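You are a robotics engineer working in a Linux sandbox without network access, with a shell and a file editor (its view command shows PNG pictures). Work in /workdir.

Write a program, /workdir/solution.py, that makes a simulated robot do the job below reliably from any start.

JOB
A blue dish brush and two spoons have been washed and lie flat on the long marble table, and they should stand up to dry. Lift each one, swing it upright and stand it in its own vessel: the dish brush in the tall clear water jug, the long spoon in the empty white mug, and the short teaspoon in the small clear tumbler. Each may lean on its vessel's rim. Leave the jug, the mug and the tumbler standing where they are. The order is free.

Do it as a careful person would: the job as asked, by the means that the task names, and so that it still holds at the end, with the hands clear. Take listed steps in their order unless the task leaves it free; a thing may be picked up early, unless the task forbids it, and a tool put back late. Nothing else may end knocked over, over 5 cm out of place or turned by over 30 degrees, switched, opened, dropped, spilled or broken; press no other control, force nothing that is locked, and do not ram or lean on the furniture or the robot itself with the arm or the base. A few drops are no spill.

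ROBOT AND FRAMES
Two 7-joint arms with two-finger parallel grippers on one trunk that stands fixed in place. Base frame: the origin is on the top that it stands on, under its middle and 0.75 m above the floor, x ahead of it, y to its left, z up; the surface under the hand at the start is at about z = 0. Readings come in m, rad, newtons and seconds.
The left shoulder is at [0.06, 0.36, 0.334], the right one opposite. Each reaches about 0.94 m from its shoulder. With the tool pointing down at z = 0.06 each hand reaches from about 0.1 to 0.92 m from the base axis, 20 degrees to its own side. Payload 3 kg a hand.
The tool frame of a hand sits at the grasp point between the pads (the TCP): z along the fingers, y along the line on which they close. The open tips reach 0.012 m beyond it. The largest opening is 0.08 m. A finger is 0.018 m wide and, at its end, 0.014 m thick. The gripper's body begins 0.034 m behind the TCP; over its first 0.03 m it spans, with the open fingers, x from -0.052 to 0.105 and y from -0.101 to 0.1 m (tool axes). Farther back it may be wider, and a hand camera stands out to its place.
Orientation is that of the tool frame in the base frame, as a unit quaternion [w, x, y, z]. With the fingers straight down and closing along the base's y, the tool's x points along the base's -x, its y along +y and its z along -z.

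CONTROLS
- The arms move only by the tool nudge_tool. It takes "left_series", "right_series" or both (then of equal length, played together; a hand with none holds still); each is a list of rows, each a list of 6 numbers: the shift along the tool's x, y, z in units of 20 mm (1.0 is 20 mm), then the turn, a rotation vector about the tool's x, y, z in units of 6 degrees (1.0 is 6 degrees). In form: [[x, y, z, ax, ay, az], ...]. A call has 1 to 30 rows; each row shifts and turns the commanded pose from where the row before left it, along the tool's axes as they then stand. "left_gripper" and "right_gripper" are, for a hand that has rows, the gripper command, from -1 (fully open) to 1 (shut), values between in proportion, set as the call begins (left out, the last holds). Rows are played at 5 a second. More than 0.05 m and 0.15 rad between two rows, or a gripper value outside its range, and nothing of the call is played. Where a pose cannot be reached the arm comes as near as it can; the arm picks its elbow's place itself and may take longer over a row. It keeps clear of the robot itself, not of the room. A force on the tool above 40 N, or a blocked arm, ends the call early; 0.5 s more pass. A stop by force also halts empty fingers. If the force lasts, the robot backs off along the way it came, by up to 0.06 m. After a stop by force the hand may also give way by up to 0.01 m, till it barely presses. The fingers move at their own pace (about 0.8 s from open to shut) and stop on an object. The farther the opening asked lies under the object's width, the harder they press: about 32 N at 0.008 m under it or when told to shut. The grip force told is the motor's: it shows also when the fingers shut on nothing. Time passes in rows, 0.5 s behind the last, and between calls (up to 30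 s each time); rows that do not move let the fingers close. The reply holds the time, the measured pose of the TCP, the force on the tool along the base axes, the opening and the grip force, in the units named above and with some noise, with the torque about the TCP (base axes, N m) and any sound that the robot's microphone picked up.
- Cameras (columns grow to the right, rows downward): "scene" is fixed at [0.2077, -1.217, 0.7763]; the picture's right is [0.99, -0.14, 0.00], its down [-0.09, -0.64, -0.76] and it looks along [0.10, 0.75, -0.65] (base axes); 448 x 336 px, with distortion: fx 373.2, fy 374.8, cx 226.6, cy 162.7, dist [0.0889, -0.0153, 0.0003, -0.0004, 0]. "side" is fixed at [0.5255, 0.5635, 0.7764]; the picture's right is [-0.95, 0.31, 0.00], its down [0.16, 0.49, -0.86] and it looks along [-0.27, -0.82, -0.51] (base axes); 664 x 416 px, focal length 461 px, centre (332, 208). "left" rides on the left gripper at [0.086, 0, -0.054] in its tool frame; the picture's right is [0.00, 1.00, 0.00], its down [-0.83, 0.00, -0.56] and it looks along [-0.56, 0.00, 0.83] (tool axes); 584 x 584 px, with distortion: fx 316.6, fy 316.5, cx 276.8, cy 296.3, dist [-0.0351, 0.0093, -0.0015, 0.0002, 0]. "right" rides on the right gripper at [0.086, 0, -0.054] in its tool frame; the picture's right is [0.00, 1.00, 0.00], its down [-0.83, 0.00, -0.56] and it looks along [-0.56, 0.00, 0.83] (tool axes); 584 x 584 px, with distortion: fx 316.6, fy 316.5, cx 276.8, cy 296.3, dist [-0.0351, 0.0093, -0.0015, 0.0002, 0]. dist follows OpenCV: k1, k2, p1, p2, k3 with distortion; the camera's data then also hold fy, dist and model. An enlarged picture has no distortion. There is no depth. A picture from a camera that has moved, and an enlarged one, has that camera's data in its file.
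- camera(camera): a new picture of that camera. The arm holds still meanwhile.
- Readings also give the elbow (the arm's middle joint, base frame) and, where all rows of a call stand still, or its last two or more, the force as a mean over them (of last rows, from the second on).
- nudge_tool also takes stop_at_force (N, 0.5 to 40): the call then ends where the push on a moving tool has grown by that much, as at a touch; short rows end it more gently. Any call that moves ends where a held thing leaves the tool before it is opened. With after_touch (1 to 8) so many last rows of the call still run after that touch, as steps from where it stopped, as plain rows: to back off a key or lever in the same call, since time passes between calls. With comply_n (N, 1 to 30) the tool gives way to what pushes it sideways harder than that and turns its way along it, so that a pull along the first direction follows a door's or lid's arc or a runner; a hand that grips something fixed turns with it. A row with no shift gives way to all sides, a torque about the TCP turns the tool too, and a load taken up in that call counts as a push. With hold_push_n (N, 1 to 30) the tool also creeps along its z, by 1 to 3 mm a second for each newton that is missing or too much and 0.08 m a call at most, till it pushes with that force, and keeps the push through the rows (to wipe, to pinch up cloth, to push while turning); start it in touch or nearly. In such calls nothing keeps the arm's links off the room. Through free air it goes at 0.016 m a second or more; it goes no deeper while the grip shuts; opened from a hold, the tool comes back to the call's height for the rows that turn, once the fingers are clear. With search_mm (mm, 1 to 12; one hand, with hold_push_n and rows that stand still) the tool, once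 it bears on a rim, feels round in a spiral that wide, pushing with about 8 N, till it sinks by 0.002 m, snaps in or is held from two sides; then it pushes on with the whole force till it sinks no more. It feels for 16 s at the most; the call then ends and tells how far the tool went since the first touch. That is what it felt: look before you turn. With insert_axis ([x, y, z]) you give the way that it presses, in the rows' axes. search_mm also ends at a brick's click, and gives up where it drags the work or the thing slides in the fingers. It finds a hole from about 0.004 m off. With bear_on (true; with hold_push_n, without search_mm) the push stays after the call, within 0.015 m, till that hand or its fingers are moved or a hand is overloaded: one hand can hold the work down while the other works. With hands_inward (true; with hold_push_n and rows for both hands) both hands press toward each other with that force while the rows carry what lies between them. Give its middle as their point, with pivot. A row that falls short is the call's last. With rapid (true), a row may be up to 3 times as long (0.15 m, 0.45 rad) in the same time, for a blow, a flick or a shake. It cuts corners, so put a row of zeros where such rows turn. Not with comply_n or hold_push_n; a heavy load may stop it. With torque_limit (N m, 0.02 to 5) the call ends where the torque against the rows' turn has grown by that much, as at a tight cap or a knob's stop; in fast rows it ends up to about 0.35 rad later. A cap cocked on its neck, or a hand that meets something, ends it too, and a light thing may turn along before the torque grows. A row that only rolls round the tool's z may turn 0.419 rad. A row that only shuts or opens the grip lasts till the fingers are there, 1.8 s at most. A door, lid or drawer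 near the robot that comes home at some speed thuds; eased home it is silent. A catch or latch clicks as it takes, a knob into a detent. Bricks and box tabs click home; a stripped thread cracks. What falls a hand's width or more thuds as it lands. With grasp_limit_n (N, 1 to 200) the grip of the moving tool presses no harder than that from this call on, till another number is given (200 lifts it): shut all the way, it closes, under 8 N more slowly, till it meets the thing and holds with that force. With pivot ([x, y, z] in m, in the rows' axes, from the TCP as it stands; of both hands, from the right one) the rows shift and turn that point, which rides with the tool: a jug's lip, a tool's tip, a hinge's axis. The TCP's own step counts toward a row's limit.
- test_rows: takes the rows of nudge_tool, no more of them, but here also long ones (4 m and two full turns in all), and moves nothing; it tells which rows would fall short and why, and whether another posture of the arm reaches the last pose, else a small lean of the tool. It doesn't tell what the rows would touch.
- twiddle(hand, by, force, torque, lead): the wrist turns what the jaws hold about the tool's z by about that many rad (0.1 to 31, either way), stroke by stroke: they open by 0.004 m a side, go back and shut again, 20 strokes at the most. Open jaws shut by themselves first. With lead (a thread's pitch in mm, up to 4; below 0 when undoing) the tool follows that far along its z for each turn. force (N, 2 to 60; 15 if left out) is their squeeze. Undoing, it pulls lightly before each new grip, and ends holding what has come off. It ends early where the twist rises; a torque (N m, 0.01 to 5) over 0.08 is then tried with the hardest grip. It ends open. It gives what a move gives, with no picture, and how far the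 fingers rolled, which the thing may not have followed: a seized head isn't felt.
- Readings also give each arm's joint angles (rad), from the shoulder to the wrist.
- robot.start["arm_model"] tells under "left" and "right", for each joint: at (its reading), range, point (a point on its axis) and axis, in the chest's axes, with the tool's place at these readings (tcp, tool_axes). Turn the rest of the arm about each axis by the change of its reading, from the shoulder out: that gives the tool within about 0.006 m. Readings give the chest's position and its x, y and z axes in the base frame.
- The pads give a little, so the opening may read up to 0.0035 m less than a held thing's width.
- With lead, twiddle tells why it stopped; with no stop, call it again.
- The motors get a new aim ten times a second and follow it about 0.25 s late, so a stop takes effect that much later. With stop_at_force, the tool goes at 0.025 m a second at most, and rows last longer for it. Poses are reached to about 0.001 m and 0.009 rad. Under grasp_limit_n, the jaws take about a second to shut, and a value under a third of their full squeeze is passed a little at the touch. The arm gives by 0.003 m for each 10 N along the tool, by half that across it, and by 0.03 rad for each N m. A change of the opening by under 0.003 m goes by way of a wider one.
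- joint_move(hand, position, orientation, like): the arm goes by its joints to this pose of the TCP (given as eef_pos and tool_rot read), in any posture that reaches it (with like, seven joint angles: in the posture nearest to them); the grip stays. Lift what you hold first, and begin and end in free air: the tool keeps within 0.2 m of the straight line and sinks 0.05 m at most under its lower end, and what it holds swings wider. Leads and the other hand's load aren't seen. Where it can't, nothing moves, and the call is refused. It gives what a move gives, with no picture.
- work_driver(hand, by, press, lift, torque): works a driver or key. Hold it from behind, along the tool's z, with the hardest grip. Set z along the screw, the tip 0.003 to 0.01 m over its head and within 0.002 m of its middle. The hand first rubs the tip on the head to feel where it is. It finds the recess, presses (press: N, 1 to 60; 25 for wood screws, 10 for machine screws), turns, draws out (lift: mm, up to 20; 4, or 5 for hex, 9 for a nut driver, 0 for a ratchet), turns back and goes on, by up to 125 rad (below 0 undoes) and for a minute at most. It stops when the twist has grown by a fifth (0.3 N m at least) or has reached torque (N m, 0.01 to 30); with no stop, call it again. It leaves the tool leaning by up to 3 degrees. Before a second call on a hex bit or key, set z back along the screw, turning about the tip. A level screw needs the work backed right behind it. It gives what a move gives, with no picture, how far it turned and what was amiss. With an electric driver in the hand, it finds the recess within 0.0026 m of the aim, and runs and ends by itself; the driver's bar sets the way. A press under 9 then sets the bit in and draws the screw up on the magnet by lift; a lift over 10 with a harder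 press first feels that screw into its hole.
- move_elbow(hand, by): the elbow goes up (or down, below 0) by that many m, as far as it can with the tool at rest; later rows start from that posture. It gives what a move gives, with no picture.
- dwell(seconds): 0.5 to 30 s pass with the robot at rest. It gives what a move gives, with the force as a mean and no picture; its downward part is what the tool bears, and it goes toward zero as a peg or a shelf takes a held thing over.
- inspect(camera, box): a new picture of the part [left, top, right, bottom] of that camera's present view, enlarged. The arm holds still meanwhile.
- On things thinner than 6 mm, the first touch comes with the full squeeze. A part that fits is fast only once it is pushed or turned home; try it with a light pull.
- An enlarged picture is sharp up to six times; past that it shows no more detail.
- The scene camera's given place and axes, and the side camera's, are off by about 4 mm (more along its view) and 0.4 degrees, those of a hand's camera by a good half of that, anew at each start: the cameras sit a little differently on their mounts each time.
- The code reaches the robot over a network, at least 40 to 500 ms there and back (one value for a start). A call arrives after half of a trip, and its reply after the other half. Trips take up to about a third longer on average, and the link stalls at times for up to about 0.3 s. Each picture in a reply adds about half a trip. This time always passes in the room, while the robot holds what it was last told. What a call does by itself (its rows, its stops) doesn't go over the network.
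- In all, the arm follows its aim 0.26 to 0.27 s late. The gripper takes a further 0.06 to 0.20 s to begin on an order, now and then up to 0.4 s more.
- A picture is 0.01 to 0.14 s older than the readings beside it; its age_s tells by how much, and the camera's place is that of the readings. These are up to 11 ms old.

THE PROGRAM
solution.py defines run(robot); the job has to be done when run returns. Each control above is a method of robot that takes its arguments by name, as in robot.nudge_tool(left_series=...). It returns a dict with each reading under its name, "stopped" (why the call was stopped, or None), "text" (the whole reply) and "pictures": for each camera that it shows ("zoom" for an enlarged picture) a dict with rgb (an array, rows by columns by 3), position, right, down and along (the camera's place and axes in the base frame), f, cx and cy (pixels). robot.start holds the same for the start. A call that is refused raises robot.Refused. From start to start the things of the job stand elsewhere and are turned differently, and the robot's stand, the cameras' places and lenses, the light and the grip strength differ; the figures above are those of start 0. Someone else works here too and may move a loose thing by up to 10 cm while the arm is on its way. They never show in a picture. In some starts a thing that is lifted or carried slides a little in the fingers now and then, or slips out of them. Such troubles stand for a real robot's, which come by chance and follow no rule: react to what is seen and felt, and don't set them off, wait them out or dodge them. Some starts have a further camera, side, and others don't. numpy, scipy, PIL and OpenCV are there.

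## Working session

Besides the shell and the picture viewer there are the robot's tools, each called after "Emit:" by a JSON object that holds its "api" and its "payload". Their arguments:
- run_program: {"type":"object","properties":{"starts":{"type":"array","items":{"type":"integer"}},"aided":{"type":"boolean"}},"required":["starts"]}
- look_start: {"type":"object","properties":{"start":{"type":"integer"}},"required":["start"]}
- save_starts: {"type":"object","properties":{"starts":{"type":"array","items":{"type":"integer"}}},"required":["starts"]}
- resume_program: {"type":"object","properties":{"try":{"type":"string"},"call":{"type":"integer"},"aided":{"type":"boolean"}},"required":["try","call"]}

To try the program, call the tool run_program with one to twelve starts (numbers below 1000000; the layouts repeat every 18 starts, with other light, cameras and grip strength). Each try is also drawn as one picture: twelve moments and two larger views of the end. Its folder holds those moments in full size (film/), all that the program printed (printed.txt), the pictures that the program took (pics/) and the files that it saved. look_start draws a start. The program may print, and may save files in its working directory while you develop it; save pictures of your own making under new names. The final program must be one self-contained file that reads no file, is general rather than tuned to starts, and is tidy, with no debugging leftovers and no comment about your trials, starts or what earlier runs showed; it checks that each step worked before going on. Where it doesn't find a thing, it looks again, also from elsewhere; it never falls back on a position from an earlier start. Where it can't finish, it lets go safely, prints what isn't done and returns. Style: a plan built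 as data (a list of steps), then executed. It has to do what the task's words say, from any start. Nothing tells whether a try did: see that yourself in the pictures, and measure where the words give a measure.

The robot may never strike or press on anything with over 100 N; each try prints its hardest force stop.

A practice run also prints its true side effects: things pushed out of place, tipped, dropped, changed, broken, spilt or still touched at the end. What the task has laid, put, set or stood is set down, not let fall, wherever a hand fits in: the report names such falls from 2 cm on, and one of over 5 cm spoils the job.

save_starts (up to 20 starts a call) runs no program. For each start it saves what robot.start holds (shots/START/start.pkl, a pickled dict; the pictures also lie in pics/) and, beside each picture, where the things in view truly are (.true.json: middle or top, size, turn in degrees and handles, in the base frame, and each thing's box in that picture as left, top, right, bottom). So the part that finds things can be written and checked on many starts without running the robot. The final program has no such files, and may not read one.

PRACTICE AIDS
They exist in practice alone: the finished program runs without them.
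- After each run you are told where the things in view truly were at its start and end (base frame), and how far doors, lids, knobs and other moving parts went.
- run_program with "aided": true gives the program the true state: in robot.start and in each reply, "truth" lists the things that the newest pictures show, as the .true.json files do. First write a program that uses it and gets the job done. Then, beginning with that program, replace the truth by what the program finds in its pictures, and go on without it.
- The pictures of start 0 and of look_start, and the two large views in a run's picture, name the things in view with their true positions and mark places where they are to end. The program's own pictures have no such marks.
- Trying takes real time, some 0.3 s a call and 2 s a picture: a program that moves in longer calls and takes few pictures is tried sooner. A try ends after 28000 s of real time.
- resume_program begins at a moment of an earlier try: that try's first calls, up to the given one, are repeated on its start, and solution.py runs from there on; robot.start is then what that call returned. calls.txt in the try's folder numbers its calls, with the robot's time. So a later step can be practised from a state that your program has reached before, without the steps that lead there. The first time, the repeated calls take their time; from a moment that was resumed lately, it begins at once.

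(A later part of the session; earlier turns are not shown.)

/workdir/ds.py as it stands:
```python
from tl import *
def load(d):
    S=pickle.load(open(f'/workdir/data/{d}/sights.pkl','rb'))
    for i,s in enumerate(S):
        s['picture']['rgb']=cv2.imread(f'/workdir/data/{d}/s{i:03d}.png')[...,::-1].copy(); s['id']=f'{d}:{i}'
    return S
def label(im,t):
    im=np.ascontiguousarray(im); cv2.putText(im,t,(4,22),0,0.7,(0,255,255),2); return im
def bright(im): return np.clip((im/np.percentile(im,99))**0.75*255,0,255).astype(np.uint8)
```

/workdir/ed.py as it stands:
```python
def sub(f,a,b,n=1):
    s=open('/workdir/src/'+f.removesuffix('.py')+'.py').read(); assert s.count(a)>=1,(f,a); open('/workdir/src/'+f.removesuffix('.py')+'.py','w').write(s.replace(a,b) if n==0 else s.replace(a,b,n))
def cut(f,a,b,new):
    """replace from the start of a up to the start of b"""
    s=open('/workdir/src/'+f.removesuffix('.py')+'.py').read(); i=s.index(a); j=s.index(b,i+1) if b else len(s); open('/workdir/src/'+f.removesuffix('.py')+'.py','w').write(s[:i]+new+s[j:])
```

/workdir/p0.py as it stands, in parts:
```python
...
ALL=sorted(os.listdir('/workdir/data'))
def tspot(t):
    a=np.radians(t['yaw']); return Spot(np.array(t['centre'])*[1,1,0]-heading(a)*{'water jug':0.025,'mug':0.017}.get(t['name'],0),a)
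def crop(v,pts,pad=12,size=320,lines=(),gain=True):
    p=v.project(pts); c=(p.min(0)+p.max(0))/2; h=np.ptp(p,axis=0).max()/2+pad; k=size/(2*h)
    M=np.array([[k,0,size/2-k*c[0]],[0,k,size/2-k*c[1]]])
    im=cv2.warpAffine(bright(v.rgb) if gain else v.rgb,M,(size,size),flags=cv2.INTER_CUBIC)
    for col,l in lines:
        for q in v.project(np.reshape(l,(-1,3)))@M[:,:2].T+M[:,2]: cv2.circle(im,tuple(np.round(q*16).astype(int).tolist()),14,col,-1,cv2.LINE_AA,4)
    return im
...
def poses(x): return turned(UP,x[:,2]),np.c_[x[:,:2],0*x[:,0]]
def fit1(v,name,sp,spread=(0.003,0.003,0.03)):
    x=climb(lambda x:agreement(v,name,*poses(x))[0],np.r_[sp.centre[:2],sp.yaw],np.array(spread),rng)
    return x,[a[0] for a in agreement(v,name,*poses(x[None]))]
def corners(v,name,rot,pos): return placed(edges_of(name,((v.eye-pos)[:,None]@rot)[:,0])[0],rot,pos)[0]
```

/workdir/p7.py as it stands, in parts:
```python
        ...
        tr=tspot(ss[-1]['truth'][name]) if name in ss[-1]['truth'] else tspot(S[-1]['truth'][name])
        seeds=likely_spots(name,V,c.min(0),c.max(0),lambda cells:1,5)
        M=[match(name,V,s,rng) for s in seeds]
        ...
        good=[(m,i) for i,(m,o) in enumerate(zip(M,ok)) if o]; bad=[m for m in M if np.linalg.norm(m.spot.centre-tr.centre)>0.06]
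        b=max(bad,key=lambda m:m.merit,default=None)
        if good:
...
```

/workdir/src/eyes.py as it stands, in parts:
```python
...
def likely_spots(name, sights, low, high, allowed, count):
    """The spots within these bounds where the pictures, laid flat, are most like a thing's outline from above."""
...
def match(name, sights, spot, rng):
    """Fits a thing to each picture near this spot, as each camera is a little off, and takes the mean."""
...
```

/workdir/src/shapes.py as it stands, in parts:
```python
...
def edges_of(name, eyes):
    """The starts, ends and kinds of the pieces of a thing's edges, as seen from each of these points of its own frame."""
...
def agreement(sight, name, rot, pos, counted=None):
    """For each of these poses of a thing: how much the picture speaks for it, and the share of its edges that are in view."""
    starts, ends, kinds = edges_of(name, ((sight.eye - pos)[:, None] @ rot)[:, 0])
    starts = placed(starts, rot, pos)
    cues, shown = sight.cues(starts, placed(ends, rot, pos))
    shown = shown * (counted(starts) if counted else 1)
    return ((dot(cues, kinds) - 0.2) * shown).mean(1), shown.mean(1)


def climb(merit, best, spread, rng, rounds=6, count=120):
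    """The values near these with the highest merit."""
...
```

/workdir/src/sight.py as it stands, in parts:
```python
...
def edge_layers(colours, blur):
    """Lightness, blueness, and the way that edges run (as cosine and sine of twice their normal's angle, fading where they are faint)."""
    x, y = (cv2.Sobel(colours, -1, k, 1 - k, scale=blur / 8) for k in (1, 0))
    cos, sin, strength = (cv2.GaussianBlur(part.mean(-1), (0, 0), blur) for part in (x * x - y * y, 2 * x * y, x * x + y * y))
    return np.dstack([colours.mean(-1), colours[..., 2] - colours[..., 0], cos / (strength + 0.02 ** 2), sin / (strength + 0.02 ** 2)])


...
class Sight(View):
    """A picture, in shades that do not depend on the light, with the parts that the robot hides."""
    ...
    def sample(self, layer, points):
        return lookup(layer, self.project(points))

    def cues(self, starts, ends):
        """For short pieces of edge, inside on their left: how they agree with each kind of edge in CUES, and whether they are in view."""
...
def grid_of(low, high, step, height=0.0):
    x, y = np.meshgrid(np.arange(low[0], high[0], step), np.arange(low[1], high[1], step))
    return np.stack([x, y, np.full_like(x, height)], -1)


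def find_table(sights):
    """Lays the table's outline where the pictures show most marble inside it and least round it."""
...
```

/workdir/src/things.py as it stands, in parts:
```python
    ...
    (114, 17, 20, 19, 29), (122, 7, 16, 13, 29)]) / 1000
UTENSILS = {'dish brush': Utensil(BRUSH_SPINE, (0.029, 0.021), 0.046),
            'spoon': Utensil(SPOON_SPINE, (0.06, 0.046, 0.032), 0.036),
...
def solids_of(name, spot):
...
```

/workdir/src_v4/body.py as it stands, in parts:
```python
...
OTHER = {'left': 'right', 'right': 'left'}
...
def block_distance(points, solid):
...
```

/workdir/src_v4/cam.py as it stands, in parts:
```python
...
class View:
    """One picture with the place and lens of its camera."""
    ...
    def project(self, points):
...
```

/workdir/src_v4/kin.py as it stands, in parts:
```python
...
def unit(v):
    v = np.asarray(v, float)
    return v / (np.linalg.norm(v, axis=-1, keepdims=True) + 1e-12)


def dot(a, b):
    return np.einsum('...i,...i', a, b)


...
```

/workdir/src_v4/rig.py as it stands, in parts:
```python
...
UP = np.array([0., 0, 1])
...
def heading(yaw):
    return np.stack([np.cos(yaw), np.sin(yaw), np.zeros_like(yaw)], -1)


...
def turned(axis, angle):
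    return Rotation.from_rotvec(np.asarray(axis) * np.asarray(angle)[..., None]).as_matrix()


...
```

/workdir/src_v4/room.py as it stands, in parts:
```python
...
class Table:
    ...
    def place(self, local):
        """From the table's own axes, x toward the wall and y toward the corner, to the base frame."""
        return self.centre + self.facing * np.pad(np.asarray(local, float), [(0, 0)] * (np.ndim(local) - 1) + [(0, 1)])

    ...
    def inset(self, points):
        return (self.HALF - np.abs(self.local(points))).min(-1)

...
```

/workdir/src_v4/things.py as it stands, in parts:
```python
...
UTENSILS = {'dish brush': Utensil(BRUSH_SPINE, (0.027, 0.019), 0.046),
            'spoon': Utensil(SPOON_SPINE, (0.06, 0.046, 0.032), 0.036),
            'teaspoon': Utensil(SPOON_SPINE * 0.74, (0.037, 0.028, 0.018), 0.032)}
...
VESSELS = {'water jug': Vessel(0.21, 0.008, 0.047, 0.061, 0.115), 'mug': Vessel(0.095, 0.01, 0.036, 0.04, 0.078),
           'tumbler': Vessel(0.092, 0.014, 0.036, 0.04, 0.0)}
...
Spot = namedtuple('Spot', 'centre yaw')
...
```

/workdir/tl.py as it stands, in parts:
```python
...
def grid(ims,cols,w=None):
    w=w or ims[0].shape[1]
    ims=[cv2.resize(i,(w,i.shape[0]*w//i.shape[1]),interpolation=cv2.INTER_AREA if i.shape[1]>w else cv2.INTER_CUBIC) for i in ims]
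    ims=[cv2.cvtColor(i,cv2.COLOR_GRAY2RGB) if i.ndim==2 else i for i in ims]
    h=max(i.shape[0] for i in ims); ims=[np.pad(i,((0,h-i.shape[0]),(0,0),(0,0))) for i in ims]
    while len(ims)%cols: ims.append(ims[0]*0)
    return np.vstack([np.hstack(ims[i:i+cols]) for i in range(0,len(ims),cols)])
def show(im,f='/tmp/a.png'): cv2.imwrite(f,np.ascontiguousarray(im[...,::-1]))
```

```bash
cd /workdir; sed -i 's/key=lambda m:m.merit,default=None)/key=lambda m:m.merit,default=Match(0,1e-9,None))/; s/lambda cells:1,5)/lambda cells:1,8)/' p7.py; export OMP_NUM_THREADS=1 OPENBLAS_NUM_THREADS=1; python3 p7.py 0 > /tmp/o1 2>&1 & python3 p7.py 1 > /tmp/o2 2>&1; wait; sort /tmp/o1 /tmp/o2
```

```text
023_18 #0 0.64/1.8 e4,-1 f0.17/1.6  |#0 0.61/2.8 e4,-1 f0.33/2.8  |#0 0.65/2.9 e3,0 f0.44/2.8   |#0 0.37/1.9 e0,-2 f-0.21/1.7 |#0 0.62/2.0 e2 f0.28/3.2     |#0 0.57/3.6 e0 f-0.13/0.6     23s
023_21 #0 0.61/4.1 e2,-0 f0.14/1.5  |!#0 0.47/2.8 e3,0 f0.31/4.4  |!#0 0.65/2.1 e2,-1 f0.32/4.6 |#0 0.36/2.5 e1,0 f-0.23/2.0  |#0 0.63/2.4 e2 f0.29/2.8     |#0 0.60/3.1 e1 f-0.21/0.6     25s
023_22 #0 0.64/2.9 e2,0 f0.23/2.3   |!#0 0.60/1.5 e3,-0 f0.38/3.3 |#0 0.60/2.2 e1,0 f0.36/3.5   |#0 0.36/1.4 e2,2 f-0.18/1.8  |#0 0.59/2.0 e3 f0.34/3.0     |#0 0.69/3.1 e1 f-0.13/1.8     23s
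023_23 #0 0.64/3.0 e2,-0 f0.19/3.6  |#0 0.54/2.5 e3,-2 f0.27/4.3  |#0 0.61/4.5 e2,-1 f0.37/3.8  |#0 0.54/2.1 e3,1 f-0.22/2.1  |#0 0.53/3.0 e2 f0.25/4.0     |#0 0.57/4.0 e1 f-0.27/0.9     23s
024_19 #0 0.68/3.6 e2,-1 f0.19/4.1  |!#0 0.52/2.2 e2,-1 f0.29/4.0 |!MISS(0.54/0.5) f0.31/4.1    |!MISS(0.34/0.9) f-0.20/1.1   |!#0 0.57/1.3 e1 f0.29/4.0    |#0 0.59/4.3 e2 f-0.14/1.7     19s
024_24 #0 0.65/3.6 e3,-0 f0.18/3.6  |#0 0.60/2.8 e4,-1 f0.30/3.8  |!MISS(0.57/1.5) f0.35/3.9    |!MISS(0.32/1.0) f-0.19/1.2   |#0 0.57/1.9 e3 f0.27/3.4     |#0 0.60/4.1 e3 f-0.29/0.9     19s
024_25 #0 0.61/2.2 e2,0 f0.22/1.8   |#0 0.61/2.9 e2,-0 f0.36/2.3  |#0 0.60/2.6 e2,0 f0.45/2.8   |#4 0.34/1.2 e2,-4 f-0.17/1.1 |#0 0.55/3.5 e2 f0.33/2.5     |#1 0.44/3.0 e2 f-0.11/1.3     17s
024_27 #0 0.70/2.1 e3,0 f0.17/2.6   |!#2 0.40/1.7 e1,1 f0.33/2.4  |!MISS(0.52/0.9) f0.37/2.6    |#0 0.29/1.2 e1,14 f-0.17/1.4 |!#0 0.65/1.3 e3 f0.29/3.0    |#0 0.57/3.1 e2 f-0.22/0.8     16s
026_19 #0 0.69/3.6 e2,-1 f0.19/4.1  |!#0 0.51/2.2 e2,-0 f0.36/3.5 |!MISS(0.53/0.4) f0.33/4.1    |!MISS(0.34/0.9) f-0.20/1.1   |!#0 0.57/1.3 e1 f0.29/4.0    |#0 0.59/4.3 e2 f-0.14/1.7     20s
026_20 #0 0.65/2.4 e4,0 f0.15/2.4   |#3 0.50/2.7 e3,0 f0.39/2.5   |!MISS(0.56/0.6) f0.36/2.7    |#0 0.46/2.0 e1,-0 f-0.19/0.9 |#0 0.65/2.2 e1 f0.32/1.0     |#0 0.46/1.4 e2 f-0.15/0.8     16s
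026_26 #0 0.68/2.8 e2,-1 f0.12/3.0  |#0 0.65/2.8 e1,-0 f0.31/3.4  |#0 0.58/3.0 e1,-0 f0.49/2.8  |#0 0.42/1.4 e2,2 f-0.20/1.2  |#0 0.62/2.6 e1 f0.28/2.6     |#0 0.64/2.8 e0 f-0.26/1.2     18s
026_28 #0 0.59/2.5 e2,-0 f0.16/2.6  |!#6 0.54/1.4 e2,1 f0.30/2.9  |#0 0.61/1.5 e3,-1 f0.28/3.2  |#0 0.32/2.9 e4,5 f-0.23/1.2  |#0 0.60/2.6 e4 f0.26/3.4     |#0 0.56/3.7 e4 f-0.18/0.7     18s
026_29 #0 0.65/2.4 e3,-1 f0.23/0.9  |#0 0.57/2.0 e4,-1 f0.39/2.4  |#1 0.48/2.7 e5,0 f0.35/2.8   |#0 0.37/1.7 e2,-1 f-0.21/1.0 |#0 0.52/1.2 e5 f0.26/2.1     |#0 0.60/2.4 e3 f-0.14/1.2     15s
026_31 #0 0.60/3.1 e2,0 f0.23/2.7   |#0 0.53/2.8 e1,-2 f0.31/3.4  |!#0 0.54/2.2 e4,-1 f0.41/3.4 |#0 0.31/2.8 e3,-3 f-0.22/1.9 |#0 0.59/3.9 e3 f0.26/4.3     |#0 0.54/4.2 e1 f-0.23/1.5     17s
026_32 #0 0.60/3.3 e1,1 f0.21/2.7   |#0 0.66/2.6 e4,1 f0.32/3.4   |#0 0.54/2.5 e2,1 f0.48/2.7   |#0 0.39/2.0 e3,0 f-0.24/1.7  |#0 0.62/2.7 e2 f0.28/3.5     |#0 0.57/4.2 e1 f-0.23/0.5     17s
026_33 #0 0.62/2.3 e3,-1 f0.19/2.5  |#0 0.52/3.4 e3,-0 f0.33/2.5  |!#0 0.59/1.9 e3,1 f0.40/3.4  |#0 0.40/2.2 e3,-1 f-0.22/1.5 |#0 0.60/2.6 e2 f0.26/3.3     |#0 0.58/3.8 e1 f-0.28/0.9     17s
028_26 #0 0.68/2.8 e2,-1 f0.12/3.0  |#0 0.66/2.8 e1,-0 f0.32/3.4  |#0 0.59/3.0 e1,0 f0.49/2.8   |#0 0.42/1.4 e3,3 f-0.21/1.2  |#0 0.61/2.6 e1 f0.29/2.6     |#0 0.65/2.8 e0 f-0.24/1.1     19s
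028_30 #0 0.64/2.7 e1,-1 f0.08/1.2  |#0 0.60/2.0 e1,-1 f0.31/2.7  |!#0 0.48/1.7 e2,-0 f0.33/2.7 |#0 0.40/2.5 e3,-2 f-0.24/1.7 |#0 0.68/2.7 e1 f0.29/3.2     |#0 0.59/3.7 e1 f-0.20/1.1     18s
028_31 #0 0.60/3.1 e3,0 f0.22/2.7   |#0 0.53/2.8 e1,-2 f0.32/3.4  |!#0 0.56/2.2 e3,-1 f0.43/3.4 |#0 0.30/2.8 e3,-3 f-0.22/1.9 |#0 0.59/3.8 e3 f0.26/4.3     |#0 0.55/4.2 e1 f-0.26/1.5     20s
028_35 #0 0.66/2.3 e2,-0 f0.23/2.6  |#0 0.64/2.4 e1,-1 f0.39/2.6  |!MISS(0.41/1.8) f0.45/2.5    |#0 0.16/1.6 e4,-5 f-0.20/1.1 |#0 0.64/2.4 e3 f0.24/3.0     |#0 0.44/3.5 e2 f-0.35/1.3     19s
028_39 #0 0.62/3.6 e3,0 f0.24/3.0   |#0 0.47/2.7 e4,-1 f0.31/3.9  |#0 0.61/2.1 e1,-0 f0.32/3.9  |#0 0.42/2.5 e1,-3 f-0.21/1.2 |#0 0.67/2.9 e1 f0.31/3.6     |#0 0.61/3.8 e2 f-0.24/0.6     20s
028_40 #0 0.65/2.8 e5,0 f0.22/2.5   |#0 0.59/2.8 e3,-1 f0.36/3.0  |#0 0.53/2.6 e3,-2 f0.42/2.9  |#0 0.28/1.2 e3,7 f-0.21/1.0  |#0 0.57/2.4 e1 f0.31/4.3     |#0 0.62/4.6 e2 f-0.29/0.6     19s
028_42 #0 0.66/2.8 e2,0 f0.15/2.9   |#0 0.54/3.2 e2,-1 f0.35/2.8  |!MISS(0.59/0.8) f0.43/3.1    |#0 0.29/1.5 e2,-2 f-0.22/0.8 |#0 0.55/2.5 e1 f0.21/3.6     |#1 0.47/4.0 e1 f-0.13/2.8     20s
028_45 #0 0.65/2.2 e4,1 f0.19/2.4   |#0 0.52/2.8 e5,1 f0.36/2.4   |!MISS(0.53/1.0) f0.45/3.0    |!MISS(0.41/0.7) f-0.17/1.4   |!#0 0.68/1.0 e2 f0.28/3.0    |#0 0.51/3.1 e3 f-0.19/0.7     19s
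028_46 #0 0.59/2.7 e2,-0 f0.06/1.0  |#1 0.52/1.7 e2,-1 f0.34/2.5  |#0 0.60/1.6 e4,-1 f0.46/1.9  |#0 0.44/2.8 e0,0 f-0.21/0.5  |#0 0.60/2.6 e1 f0.29/3.5     |#0 0.54/4.0 e2 f0.01/0.4      19s
028_51 #0 0.63/2.1 e3,-1 f0.18/2.5  |#0 0.56/3.7 e1,0 f0.32/2.3   |!#0 0.63/2.3 e2,1 f0.43/3.6  |#1 0.43/1.5 e1,3 f-0.24/1.8  |#0 0.52/2.2 e3 f0.29/3.0     |#0 0.59/3.2 e2 f-0.08/2.8     19s
028_54 #0 0.64/2.1 e1,-1 f0.18/2.2  |#0 0.64/3.4 e2,-0 f0.31/2.4  |!#0 0.51/2.7 e2,-1 f0.46/3.4 |#0 0.33/1.6 e4,-1 f-0.22/2.3 |!#0 0.56/1.4 e0 f0.30/3.4    |#0 0.55/3.6 e1 f-0.21/1.3     19s
028_70 #0 0.67/1.5 e2,-0 f0.17/1.6  |#0 0.51/1.7 e1,-1 f0.26/3.3  |#0 0.54/3.2 e2,1 f0.35/2.4   |#1 0.47/1.8 e2,-10 f-0.18/1.6|!#0 0.49/1.6 e2 f0.30/4.0    |#0 0.63/4.0 e2 f-0.24/0.5     18s
```

```bash
cd /workdir; cat > p8.py <<'E'
from p0 import *
ims=[]
for d in sys.argv[1:]:
    S=load(d); ss=[s for s in S if 'survey' in s['why'] and s['camera'] in OTHER]
    V=[Sight(s['picture'],s['camera'],s['state']) for s in ss]; T=find_table(V+[Sight(s['picture'],s['camera'],s['state']) for s in S[:4] if s['camera'] not in OTHER])
    c=T.place(np.array([[-0.38,-0.7],[0.38,0.28]]))[:,:2]; name='teaspoon'
    tr=tspot(ss[-1]['truth'].get(name) or S[-1]['truth'][name])
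    M=[match(name,V,s,rng) for s in likely_spots(name,V,c.min(0),c.max(0),lambda cells:1,8)]
    M=[match(name,V,tr,rng)]+sorted([m for m in M if np.linalg.norm(m.spot.centre-tr.centre)>0.012],key=lambda m:-m.merit/(m.view+0.3))[:5]
    for m in M:
        R,p=poses(np.r_[m.spot.centre[:2],m.spot.yaw][None]); v=max(V,key=lambda v:agreement(v,name,R,p)[1][0]/np.linalg.norm(v.eye-p[0])); P=corners(v,name,R,p)
        ims.append(label(crop(v,P,25,215,[((0,255,0),P[::2])]),'%.2f/%.1f'%(m.merit/m.view,m.view)))
show(grid(ims,6))
E
python3 p8.py 024_19 026_20 028_35 028_42 028_45
```

```text
(no output)
```

View /tmp/a.png

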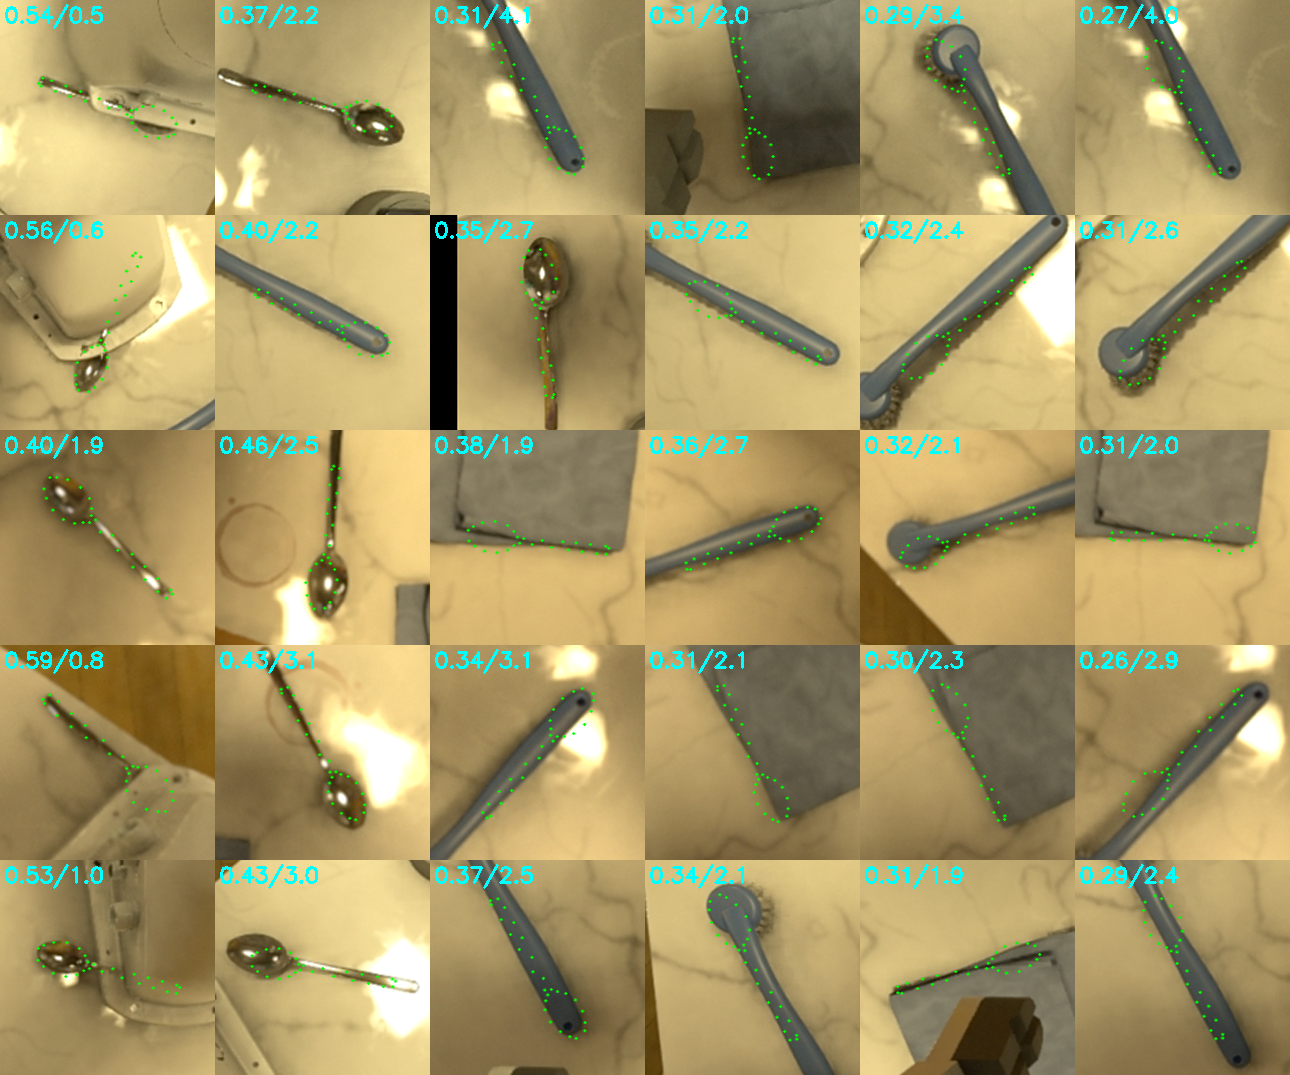

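```bash
cd /workdir; python3 - <<'E'
from ed import *
sub('shapes',"""    shown = shown * (counted(starts) if counted else 1)
    return ((dot(cues, kinds) - 0.2) * shown).mean(1), shown.mean(1)
""","""    scores, shown = dot(cues, kinds), shown * (counted(starts) if counted else 1)
    if name in UTENSILS:
        opposite = np.roll(np.arange(len(kinds))[::-1], -1)
        scores -= 0.8 * shown[:, opposite] * np.maximum(scores - scores[:, opposite], 0)
    return (scores * shown).mean(1), shown.mean(1)
""")
E
cat > src/eyes.py <<'E'


# ---------------------------------------------------------------- finding the things
# quality: how well the edges that are in view agree; view: how much was in view, one for a whole and near sight.
Match = namedtuple('Match', 'quality view spot')
CELL = 0.0025


def flat_edges(name, sights, cells):
    """The pictures laid on one level: the way that edges run there, the way in which it gets lighter or less blue, and what is in view."""
    total, weights = np.zeros((*cells.shape[:2], 5), np.float32), np.full((*cells.shape[:2], 1), 0.02, np.float32)
    for sight in sights:
        far = np.linalg.norm(cells - sight.eye, axis=-1)
        weight = sight.sample(sight.shown, cells) * (0.3 * (sight.eye[2] - cells[..., 2]) / np.maximum(far, 0.3) / far) ** 2
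        if weight.any():
            blur = 0.35 * CELL * sight.focal[0] / np.average(far, weights=weight)
            layers = edge_layers(sight.sample(cv2.GaussianBlur(sight.colours, (0, 0), blur), cells), 1)
            shade = -layers[..., 1] if name == 'dish brush' else layers[..., 0]
            slope = np.dstack([cv2.Sobel(shade, -1, k, 1 - k, scale=1 / 8) for k in (1, 0)])
            slope /= np.sqrt(dot(slope, slope) + (0.1 if name in UTENSILS else 0.03) ** 2)[..., None]
            total += weight[..., None] * np.dstack([layers[..., 2:], slope, np.ones_like(shade)])
            weights += weight[..., None]
    return total / weights


def likely_spots(name, sights, low, high, free, count):
    """The spots within these bounds where the pictures, laid flat, are most like a thing's outline from above."""
    starts, ends, kinds = (part.reshape(-1, part.shape[-1])[:32 if name in VESSELS else None] for part in edges_of(name, 10 * UP[None]))
    reach = int(np.linalg.norm(starts[:, :2], axis=1).max() / CELL) + 2
    cells = grid_of(low - reach * CELL, high + reach * CELL, CELL, starts[:, 2].mean())
    layers, cells = flat_edges(name, sights, cells), cells * [1, 1, 0]
    layers = np.moveaxis(layers, -1, 0) * free(cells)
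    cells, yaws = cells[reach:-reach, reach:-reach], np.radians(np.arange(0, 360, {'mug': 360, 'tumbler': 360, 'water jug': 20}.get(name, 5)))
    sums, shares = np.zeros((2, len(yaws), *cells.shape[:2]), np.float32)
    for rot, total, share in zip(turned(UP, yaws), sums, shares):
        (x, y, _), corners = unit((ends - starts) @ rot.T).T, np.round((starts + ends) / 2 @ rot.T / CELL + reach).astype(int)
        mixes = np.c_[y * y - x * x, -2 * x * y, y, -x] * np.repeat(np.c_[kinds[:, 0], kinds[:, [1, 2, 4]].sum(1)], 2, 1)
        for (column, row, _), mix in zip(corners, mixes.astype(np.float32)):
            part = layers[:, row:row + len(cells), column:column + cells.shape[1]]
            total += np.einsum('k,kij', mix, part[:4])
            share += part[4]
    scores = sums / (shares + 0.15 * len(starts))
    best, yaws, spots = scores.max(0), yaws[scores.argmax(0)], []
    while len(spots) < count and best.max() > 0.05:
        at = np.unravel_index(best.argmax(), best.shape)
        spots.append(Spot(cells[at], yaws[at]))
        best[(np.linalg.norm(cells - cells[at], axis=-1) < 0.02) & (np.cos(yaws - yaws[at]) > 0.9)] = 0
    return spots


def match(name, sights, spot, rng, rounds):
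    """Fits a thing to each picture near this spot, as each camera is a little off, and takes the mean."""
    def rate(sight, values):
        return agreement(sight, name, turned(UP, values[:, 2]), values * [1, 1, 0])

    def merit(values):
        score, share = rate(sight, values)
        return score - 0.25 * share - 0.004 * (((values - start) / spread) ** 2).sum(1)

    start, spread = np.r_[spot.centre[:2], spot.yaw], np.array([0.003, 0.003, {'water jug': 0.15}.get(name, 0.035)])
    fits = [(0, 0.1, start)]
    for sight in sights:
        if rate(sight, start[None])[1][0] > 0.05:
            values = climb(merit, start, spread, rng, rounds, 16 + 16 * rounds)
            near = 0.35 / max(np.linalg.norm(sight.eye - spot.centre), 0.25)
            fits.append((*(near * part[0] for part in rate(sight, values[None])), values))
    scores, views, values = zip(*fits)
    x, y, yaw = np.average(values, 0, np.maximum(scores, 1e-3) ** 2)
    return Match(sum(scores) / sum(views), sum(views), Spot(np.array([x, y, 0]), yaw))
E
cat > p7.py <<'E'
from p0 import *
for d in (sys.argv[2:] or ALL[int(sys.argv[1])::2]):
    S=load(d); ss=[s for s in S if 'survey' in s['why'] and s['camera'] in OTHER]
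    V=[Sight(s['picture'],s['camera'],s['state']) for s in ss]; T=find_table(V+[Sight(s['picture'],s['camera'],s['state']) for s in S[:4] if s['camera'] not in OTHER])
    c=T.place(np.array([[-0.38,-0.7],[0.38,0.28]]))[:,:2]; out=[]; t0=time.time(); known=[]; ts=0
    for name in ['dish brush','water jug','tumbler','mug','spoon','teaspoon']:
        tr=tspot(ss[-1]['truth'][name]) if name in ss[-1]['truth'] else tspot(S[-1]['truth'][name])
        free=lambda cells: np.min([block_distance(cells,k) for k in known]+[T.inset(cells)+0.03],0)>0.004
        t1=time.time(); seeds=likely_spots(name,V,c.min(0),c.max(0),free,16); ts+=time.time()-t1
        M=sorted([(match(name,V,s,rng,1),i) for i,s in enumerate(seeds)],key=lambda m:-m[0].quality)[:4]
        I=[i for _,i in M]; M=[match(name,V,m.spot,rng,4) for m,_ in M]
        known+=solids_of(name,tr)
        ok=[np.linalg.norm(m.spot.centre-tr.centre)<0.012 and (name not in UTENSILS or np.cos(m.spot.yaw-tr.yaw)>0.98) for m in M]
        good=[(m,i) for i,m,o in zip(I,M,ok) if o]; bad=[m for m in M if np.linalg.norm(m.spot.centre-tr.centre)>0.06]
        b=max(bad,key=lambda m:m.quality,default=Match(0,0,0))
        if good:
            m,i=max(good,key=lambda g:g[0].quality); e=np.linalg.norm(m.spot.centre-tr.centre)*1000
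            txt='#%d %.2f/%.1f e%.0f'%(i,m.quality,m.view,e)+('' if name in('mug','tumbler') else ',%.0f'%((np.degrees(m.spot.yaw-tr.yaw)+180)%360-180))
        else: m=match(name,V,tr,rng,4); txt='MISS(%.2f/%.1f)'%(m.quality,m.view)
        out.append('%s%s f%.2f/%.1f'%('!' if not ok[np.argmax([m.quality for m in M])] else '',txt,b.quality,b.view))
    print(d,'|'.join('%-27s'%o.replace('0.','.') for o in out),'%.0f/%.0fs'%(ts,time.time()-t0),flush=True)
E
export OMP_NUM_THREADS=1 OPENBLAS_NUM_THREADS=1; python3 p7.py 0 > /tmp/o1 2>&1 & python3 p7.py 1 > /tmp/o2 2>&1; wait; sort /tmp/o1 /tmp/o2
```

```text
023_18 #0 .76/1.9 e4,-1 f.00/.0   |#0 .56/2.0 e1,0 f.00/.0    |#0 .75/3.7 e1 f.27/.2      |#0 .79/2.1 e2 f.47/3.3     |#0 .73/2.9 e5,-1 f.65/.5   |#0 .79/3.0 e3,1 f.66/.5     22/28s
023_21 #0 .74/4.2 e2,-0 f.00/.0   |#0 .54/2.6 e1,0 f.14/.2    |#0 .78/3.2 e1 f.26/.2      |#0 .80/2.5 e2 f.50/2.9     |!#0 .57/3.0 e3,-0 f.60/.4  |#0 .77/2.2 e2,-1 f.57/.4    22/28s
023_22 #0 .78/3.0 e2,0 f.00/.0    |#0 .53/1.5 e2,3 f.00/.0    |#0 .87/3.2 e1 f.10/.1      |#0 .76/2.1 e4 f.52/3.1     |#0 .69/1.6 e2,0 f.55/.3    |#0 .73/2.3 e2,0 f.56/.3     23/28s
023_23 #0 .78/3.1 e1,-0 f.00/.0   |#0 .70/2.2 e3,1 f.00/.0    |#0 .75/4.1 e1 f.10/.1      |#0 .71/3.1 e2 f.46/4.0     |#0 .63/2.6 e4,-1 f.52/.4   |#0 .74/4.6 e2,-1 f.42/.2    22/28s
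024_19 #0 .83/3.7 e2,-1 f.00/.0   |!MISS(.49/1.0) f.04/.4     |#1 .78/4.4 e2 f.14/.1      |#0 .72/1.4 e1 f.46/4.0     |#0 .62/2.3 e2,-1 f.45/.5   |#6 .58/.6 e4,-3 f.53/.3     21/28s
024_24 #0 .79/3.7 e2,-0 f.00/.0   |!MISS(.48/1.1) f.01/.9     |#0 .79/4.2 e3 f.31/.2      |#0 .73/2.0 e3 f.47/3.5     |#0 .74/2.9 e4,-0 f.41/.5   |#4 .68/1.5 e1,-1 f.44/.7    22/29s
024_25 #0 .74/2.2 e1,0 f.00/.0    |#1 .51/1.3 e2,-6 f.03/.9   |#1 .62/3.1 e2 f.11/.1      |#0 .73/3.6 e2 f.51/2.6     |#0 .72/3.0 e1,-0 f.58/.3   |#0 .72/2.7 e3,-0 f.57/.3    20/26s
024_27 #0 .84/2.2 e3,-0 f.00/.0   |#1 .46/1.2 e1,13 f.00/.0   |#0 .75/3.3 e2 f.08/.5      |#0 .79/1.4 e3 f.50/.8      |!MISS(.46/1.8) f.69/.5     |!#0 .63/1.1 e8,-4 f.67/.4   20/26s
026_19 #0 .84/3.7 e2,-1 f.00/.0   |!MISS(.49/1.0) f.05/.3     |#0 .78/4.4 e2 f.15/.2      |#0 .71/1.4 e1 f.47/4.1     |#0 .63/2.3 e2,-1 f.47/.5   |#8 .53/.7 e5,-4 f.50/.2     21/27s
026_20 #0 .78/2.5 e4,0 f.00/.0    |#0 .63/2.1 e1,-1 f.00/.0   |#0 .62/1.5 e2 f.22/.4      |#0 .82/2.2 e1 f.48/1.1     |!#1 .62/2.8 e3,-0 f.63/.6  |!MISS(.66/.7) f.44/.9       21/26s
026_26 #0 .82/2.9 e2,-1 f.00/.0   |#7 .58/1.5 e2,2 f-.00/1.4  |#0 .82/2.9 e0 f.27/.3      |#0 .79/2.7 e1 f.47/2.9     |#0 .77/2.9 e1,-1 f.58/.4   |#0 .68/3.1 e1,-0 f.59/.3    22/27s
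026_28 #0 .71/2.6 e2,-0 f.00/.0   |#0 .54/2.9 e4,4 f.00/.0    |#0 .74/3.8 e4 f.13/.2      |#0 .77/2.7 e4 f.45/3.5     |#1 .62/1.5 e2,0 f.51/1.3   |#0 .73/1.6 e4,-1 f.54/.5    23/29s
026_29 #0 .77/2.5 e2,-1 f.00/.0   |#0 .53/1.8 e2,-0 f-.01/.1  |#0 .77/2.5 e3 f.29/.2      |#0 .67/1.3 e5 f.46/.4      |!#0 .69/2.1 e2,-1 f.71/1.0 |#2 .58/2.7 e5,-1 f.49/.3    21/26s
026_31 #0 .74/3.2 e3,0 f.00/.0    |#0 .49/2.9 e3,-3 f.00/.0   |#0 .73/4.3 e1 f.24/.3      |#0 .77/4.0 e3 f.45/4.3     |#0 .64/2.9 e2,-2 f.57/1.3  |#1 .64/2.3 e4,-1 f.44/1.4   22/29s
026_32 #0 .75/3.3 e2,1 f.00/.0    |#0 .56/2.1 e3,-1 f.00/.0   |#0 .76/4.3 e1 f.04/3.5     |#0 .80/2.8 e2 f.47/3.6     |#0 .78/2.7 e5,1 f.46/.2    |#0 .65/2.6 e2,1 f.49/.2     22/28s
026_33 #0 .75/2.4 e3,-1 f.00/.0   |#0 .57/2.3 e3,-1 f.00/.0   |#0 .77/3.9 e1 f.15/.1      |#0 .77/2.7 e2 f.46/3.5     |#0 .61/3.5 e3,-0 f.50/.6   |#0 .70/2.0 e3,1 f.52/.3     21/27s
028_26 #0 .82/2.9 e2,-1 f.00/.0   |#9 .58/1.5 e2,1 f-.02/1.1  |#0 .82/2.9 e0 f.27/.3      |#0 .78/2.7 e1 f.48/2.8     |#0 .79/2.9 e1,-0 f.59/.4   |#0 .71/3.1 e1,-0 f.57/.4    22/28s
028_30 #0 .78/2.8 e1,-0 f.00/.0   |#0 .58/2.6 e3,-1 f.00/.0   |#0 .77/3.8 e1 f.14/.2      |#0 .85/2.8 e1 f.49/3.2     |#0 .70/2.1 e1,-1 f.47/.6   |#0 .58/1.8 e2,-1 f.50/.7    21/28s
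028_31 #0 .73/3.2 e4,0 f.00/.0    |#0 .47/2.9 e3,-3 f.00/.0   |#0 .73/4.3 e1 f.31/.3      |#0 .77/3.9 e3 f.45/4.4     |#0 .64/2.9 e2,-1 f.59/1.2  |#1 .66/2.3 e3,-1 f.41/1.5   20/25s
028_35 #0 .78/2.4 e2,-0 f.00/.0   |#0 .34/1.7 e4,-9 f.00/.0   |#0 .62/3.6 e2 f.10/.1      |#1 .81/2.5 e3 f.48/3.1     |#0 .77/2.5 e1,-1 f.58/.8   |!MISS(.48/1.9) f.54/.7      19/24s
028_39 #0 .75/3.7 e2,-0 f.00/.0   |#0 .60/2.6 e1,3 f.00/.0    |#0 .79/3.9 e2 f.20/.6      |#0 .84/3.0 e1 f.50/3.7     |!#0 .57/2.8 e4,0 f.57/.3   |#0 .72/2.2 e1,0 f.55/.3     24/30s
028_40 #0 .78/2.8 e6,0 f.00/.0    |#15 .45/1.3 e3,8 f.07/.2   |#0 .81/4.7 e2 f.05/3.0     |#0 .74/2.5 e1 f.48/4.3     |#0 .70/2.9 e3,-1 f.44/3.1  |#0 .64/2.7 e3,-1 f.60/.4    23/30s
028_42 #0 .80/2.9 e2,0 f.00/.0    |#2 .47/1.6 e2,-5 f.02/.2   |#1 .65/4.1 e1 f.13/.1      |#0 .72/2.6 e1 f.43/3.8     |#0 .68/3.3 e3,-1 f.59/.7   |#1 .65/.9 e1,1 f.41/.5      21/26s
028_45 #0 .78/2.3 e4,0 f.42/.3    |#0 .54/.8 e1,-40 f.18/.2   |#0 .69/3.2 e2 f.35/.5      |#0 .79/1.1 e3 f.46/.7      |!#0 .61/2.9 e4,1 f.63/.5   |#1 .63/1.2 e9,-3 f.57/.6    21/25s
028_46 #0 .70/2.8 e2,-0 f.00/.0   |#0 .61/2.9 e0,1 f.00/.0    |#0 .72/4.1 e2 f.25/.2      |#0 .77/2.7 e1 f.47/3.6     |#0 .61/1.8 e2,-2 f.55/.6   |#0 .71/1.7 e4,-1 f.58/.7    22/28s
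028_51 #0 .76/2.2 e3,-1 f.00/.0   |#7 .59/1.6 e1,1 f.02/.9    |#0 .77/3.3 e2 f.16/.2      |#0 .69/2.3 e3 f.48/3.1     |#0 .67/3.8 e1,0 f.57/.4    |#0 .78/2.4 e2,1 f.55/.4     21/27s
028_54 #0 .76/2.2 e1,-1 f.00/.0   |#0 .50/1.7 e3,-0 f.00/.0   |#0 .74/3.7 e1 f.28/.3      |#0 .71/1.5 e0 f.48/3.5     |#0 .77/3.5 e2,-1 f.44/.6   |#0 .60/2.8 e1,-0 f.46/2.2   24/31s
028_70 #0 .80/1.5 e2,-0 f.00/.0   |#1 .64/1.9 e2,-10 f.00/.0  |#0 .81/4.1 e2 f.22/.2      |#1 .66/1.7 e2 f.49/4.1     |!#0 .62/1.8 e1,-0 f.64/.3  |#0 .67/3.3 e1,1 f.62/.4     24/30s
```

```bash
cd /workdir; python3 - <<'E'
from ed import *
cut('eyes','def likely_spots','def match','''def likely_spots(name, sights, low, high, free, count):
    """The spots within these bounds where the pictures, laid flat, are most like a thing's outline from above."""
    starts, ends, kinds = (part.reshape(-1, part.shape[-1]) for part in edges_of(name, 10 * UP[None]))
    reach, levels = int(np.linalg.norm(starts[:, :2], axis=1).max() / CELL) + 2, np.round(starts[:, 2] / 0.08)
    cells = grid_of(low - reach * CELL, high + reach * CELL, CELL)
    yaws = np.radians(np.arange(0, 360, {'mug': 360, 'tumbler': 360, 'water jug': 20}.get(name, 6)))
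    sums = np.zeros((len(yaws), 2, *np.subtract(cells.shape[:2], 2 * reach)), np.float32)
    for which in levels == np.unique(levels)[:, None]:
        layers = flat_edges(name, sights, cells + starts[which, 2].mean() * UP) * free(cells)[..., None]
        for k, rot in enumerate(turned(UP, yaws)):
            (x, y, _), (column, row, _) = unit((ends - starts) @ rot.T).T, np.round((starts + ends) / 2 @ rot.T / CELL + reach).astype(int).T
            mixes = np.c_[y * y - x * x, -2 * x * y, y, -x] * np.repeat(np.c_[kinds[:, 0], kinds[:, [1, 2, 4]].sum(1)], 2, 1)
            outline = np.zeros((2 * reach + 1, 2 * reach + 1, 5), np.float32)
            np.add.at(outline, (row[which], column[which]), np.c_[mixes, np.ones(len(x))][which])
            sums[k] += [cv2.matchTemplate(layers[..., part], outline[..., part], cv2.TM_CCORR) for part in (slice(4), 4)]
    scores, cells = sums[:, 0] / (sums[:, 1] + 0.2 * len(starts)), cells[reach:-reach, reach:-reach]
    best, yaws, spots = scores.max(0), yaws[scores.argmax(0)], []
    while len(spots) < count and best.max() > 0.05:
        at = np.unravel_index(best.argmax(), best.shape)
        spots.append(Spot(cells[at], yaws[at]))
        best[(np.linalg.norm(cells - cells[at], axis=-1) < 0.02) & (np.cos(yaws - yaws[at]) > 0.9)] = 0
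    return spots


''')
sub('eyes','CELL = 0.0025','CELL = 0.003')
E
cat > p8.py <<'E'
from p0 import *
ims=[]
for d in sys.argv[2:]:
    S=load(d); ss=[s for s in S if 'survey' in s['why'] and s['camera'] in OTHER]
    V=[Sight(s['picture'],s['camera'],s['state']) for s in ss]; T=find_table(V+[Sight(s['picture'],s['camera'],s['state']) for s in S[:4] if s['camera'] not in OTHER])
    c=T.place(np.array([[-0.38,-0.7],[0.38,0.28]]))[:,:2]; name=sys.argv[1]
    tt=lambda name: tspot(ss[-1]['truth'].get(name) or S[-1]['truth'][name]); tr=tt(name)
    known=[k for n in ['dish brush','water jug','tumbler','mug','spoon'] if n!=name for k in solids_of(n,tt(n))]
    free=lambda cells: np.min([block_distance(cells,k) for k in known]+[T.inset(cells)+0.03],0)>0.004
    M=[match(name,V,s,rng,3) for s in likely_spots(name,V,c.min(0),c.max(0),free,10)]
    M=[match(name,V,tr,rng,4)]+sorted([m for m in M if np.linalg.norm(m.spot.centre-tr.centre)>0.012],key=lambda m:-m.quality)[:5]
    for m in M:
        R,p=poses(np.r_[m.spot.centre[:2],m.spot.yaw][None]); v=max(V,key=lambda v:agreement(v,name,R,p)[0][0]/np.linalg.norm(v.eye-p[0])); P=corners(v,name,R,p)
        sh=v.sample(v.shown,P)>0.5
        ims.append(label(crop(v,P,25,215,[((0,255,0),P[sh]),((255,0,0),P[~sh])]),'%.2f/%.1f'%(m.quality,m.view)))
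show(grid(ims,6))
E
time python3 p8.py spoon 024_27 026_20 026_29 026_31 028_45
```

```text
real	0m36.511s
user	0m40.621s
sys	0m1.852s
```

View /tmp/a.png

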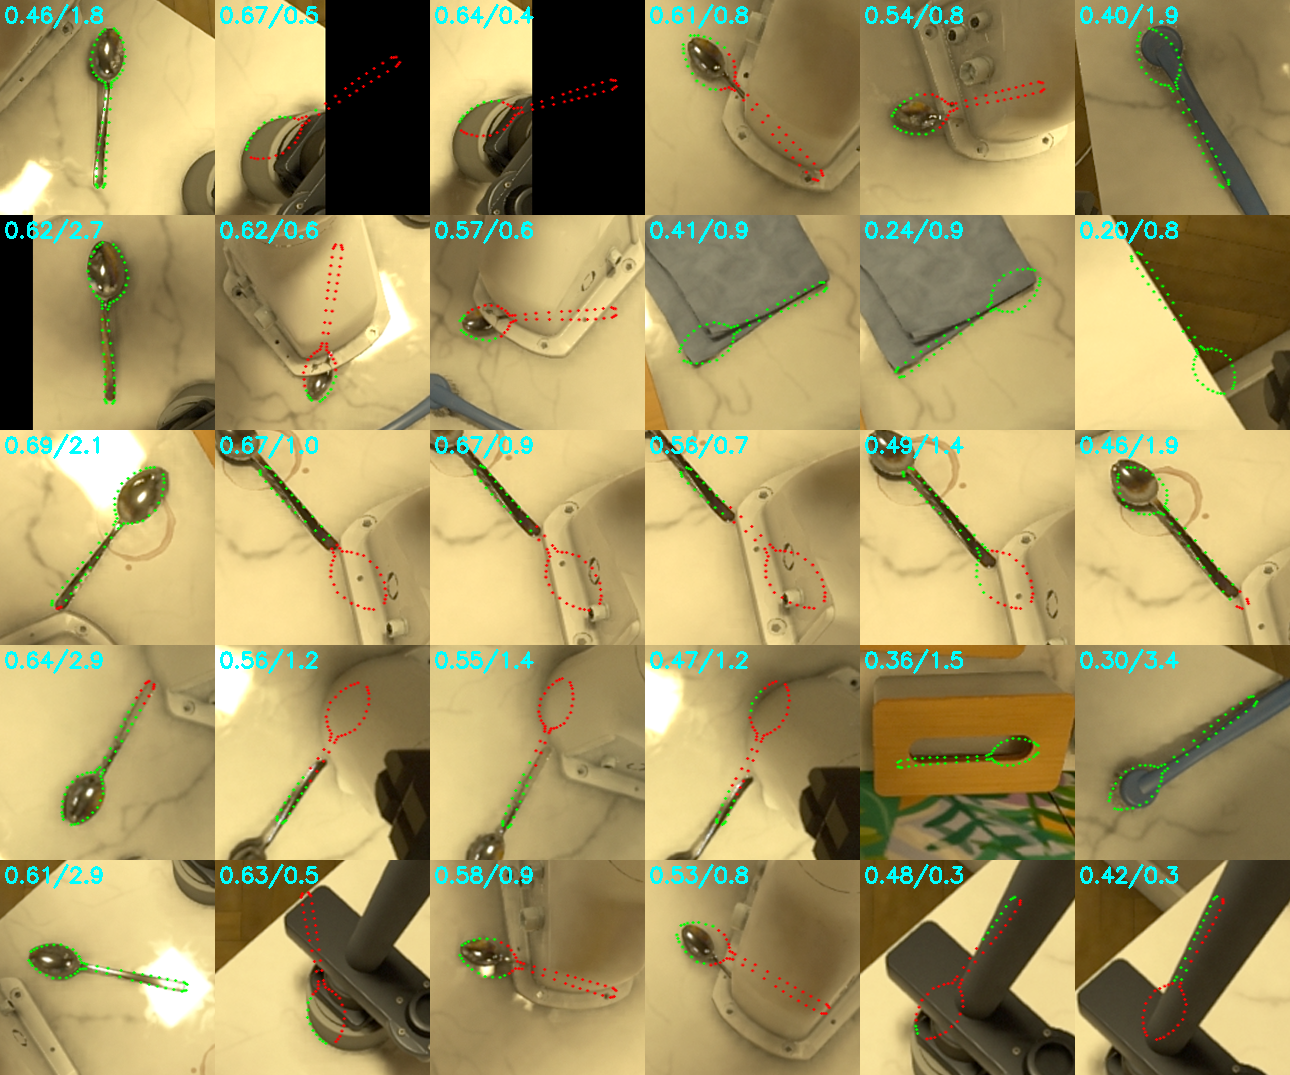

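```bash
cd /workdir; cat > p9.py <<'E'
from p0 import *
name='water jug'; acc=0; W=0; ang=np.radians(np.arange(0,181,11.25)); R=np.arange(0.044,0.07,0.0005); Z=np.arange(0.2,0.2161,0.001); n=0; acc2=0;W2=0
R2=np.arange(0.036,0.062,0.0005); Z2=np.arange(-0.006,0.016,0.001)
for d in ALL:
    for s in load(d):
        if s['camera'] not in OTHER or not('survey' in s['why'] or 'search' in s['why']) or name not in s['truth'] or s['truth'][name]['tilt']>3: continue
        v=View(s['picture']); sp=tspot(s['truth'][name]); p=v.project(sp.centre+0.21*UP)
        if np.linalg.norm(v.eye-sp.centre)>0.62 or not(40<p[0]<544 and 40<p[1]<380): continue
        v=Sight(s['picture'],s['camera'],s['state']); x,a=fit1(v,name,sp,(0.003,0.003,1e-4)); c0=np.r_[x[:2],0]; n+=1
        for sg in (1,-1):
            P=[c0+R[None,:,None,None]*heading(sp.yaw+sg*ang+k)+Z[:,None,None,None]*UP for k in (-0.05,0.05)]
            c,w=v.cues(*P); acc=acc+c[...,3]*w; W=W+w
        P=[c0+R2[None,:,None,None]*heading(2*ang+k)+Z2[:,None,None,None]*UP for k in (-0.05,0.05)]
        c,w=v.cues(*P); acc2=acc2+(c*w[...,None]).sum(2); W2=W2+w.sum(2)
m=acc/W; print(n)
for k,a in enumerate(ang):
    i,j=np.unravel_index(m[...,k].argmax(),m.shape[:2]); print('%.0f z %.3f r %.4f %.2f | at .209: %.4f %.2f  model %.4f'%(np.degrees(a),Z[i],R[j],m[i,j,k],R[m[9,:,k].argmax()],m[9,:,k].max(),0.049+0.014*np.clip(1-abs(a-np.pi)/0.75,0,1)**1.5))
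m=acc2/W2[...,None]
for k in (0,1,3):
    i,j=np.unravel_index(m[...,k].argmax(),m.shape[:2]); print(k,Z2[i],R2[j],m[i,j])
E
python3 p9.py
```

```text
27
0 z 0.208 r 0.0485 0.52 | at .209: 0.0490 0.46  model 0.0490
11 z 0.208 r 0.0490 0.58 | at .209: 0.0490 0.57  model 0.0490
22 z 0.209 r 0.0490 0.65 | at .209: 0.0490 0.65  model 0.0490
34 z 0.209 r 0.0490 0.75 | at .209: 0.0490 0.75  model 0.0490
45 z 0.209 r 0.0490 0.73 | at .209: 0.0490 0.73  model 0.0490
56 z 0.209 r 0.0490 0.69 | at .209: 0.0490 0.69  model 0.0490
68 z 0.209 r 0.0490 0.69 | at .209: 0.0490 0.69  model 0.0490
79 z 0.209 r 0.0490 0.74 | at .209: 0.0490 0.74  model 0.0490
90 z 0.209 r 0.0490 0.67 | at .209: 0.0490 0.67  model 0.0490
101 z 0.209 r 0.0490 0.74 | at .209: 0.0490 0.74  model 0.0490
112 z 0.209 r 0.0490 0.73 | at .209: 0.0490 0.73  model 0.0490
124 z 0.209 r 0.0490 0.68 | at .209: 0.0490 0.68  model 0.0490
135 z 0.209 r 0.0490 0.59 | at .209: 0.0490 0.59  model 0.0490
146 z 0.209 r 0.0495 0.52 | at .209: 0.0495 0.52  model 0.0504
158 z 0.209 r 0.0525 0.44 | at .209: 0.0525 0.44  model 0.0536
169 z 0.209 r 0.0585 0.48 | at .209: 0.0585 0.48  model 0.0579
180 z 0.210 r 0.0615 0.28 | at .209: 0.0620 0.23  model 0.0630
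0 0.0 0.04700000000000001 [ 0.676  0.719  0.527 -0.438 -0.366]
1 -0.002 0.04800000000000001 [ 0.671  0.746  0.552 -0.635 -0.381]
3 -0.002 0.045000000000000005 [ 0.666  0.133  0.06   0.288 -0.005]
```

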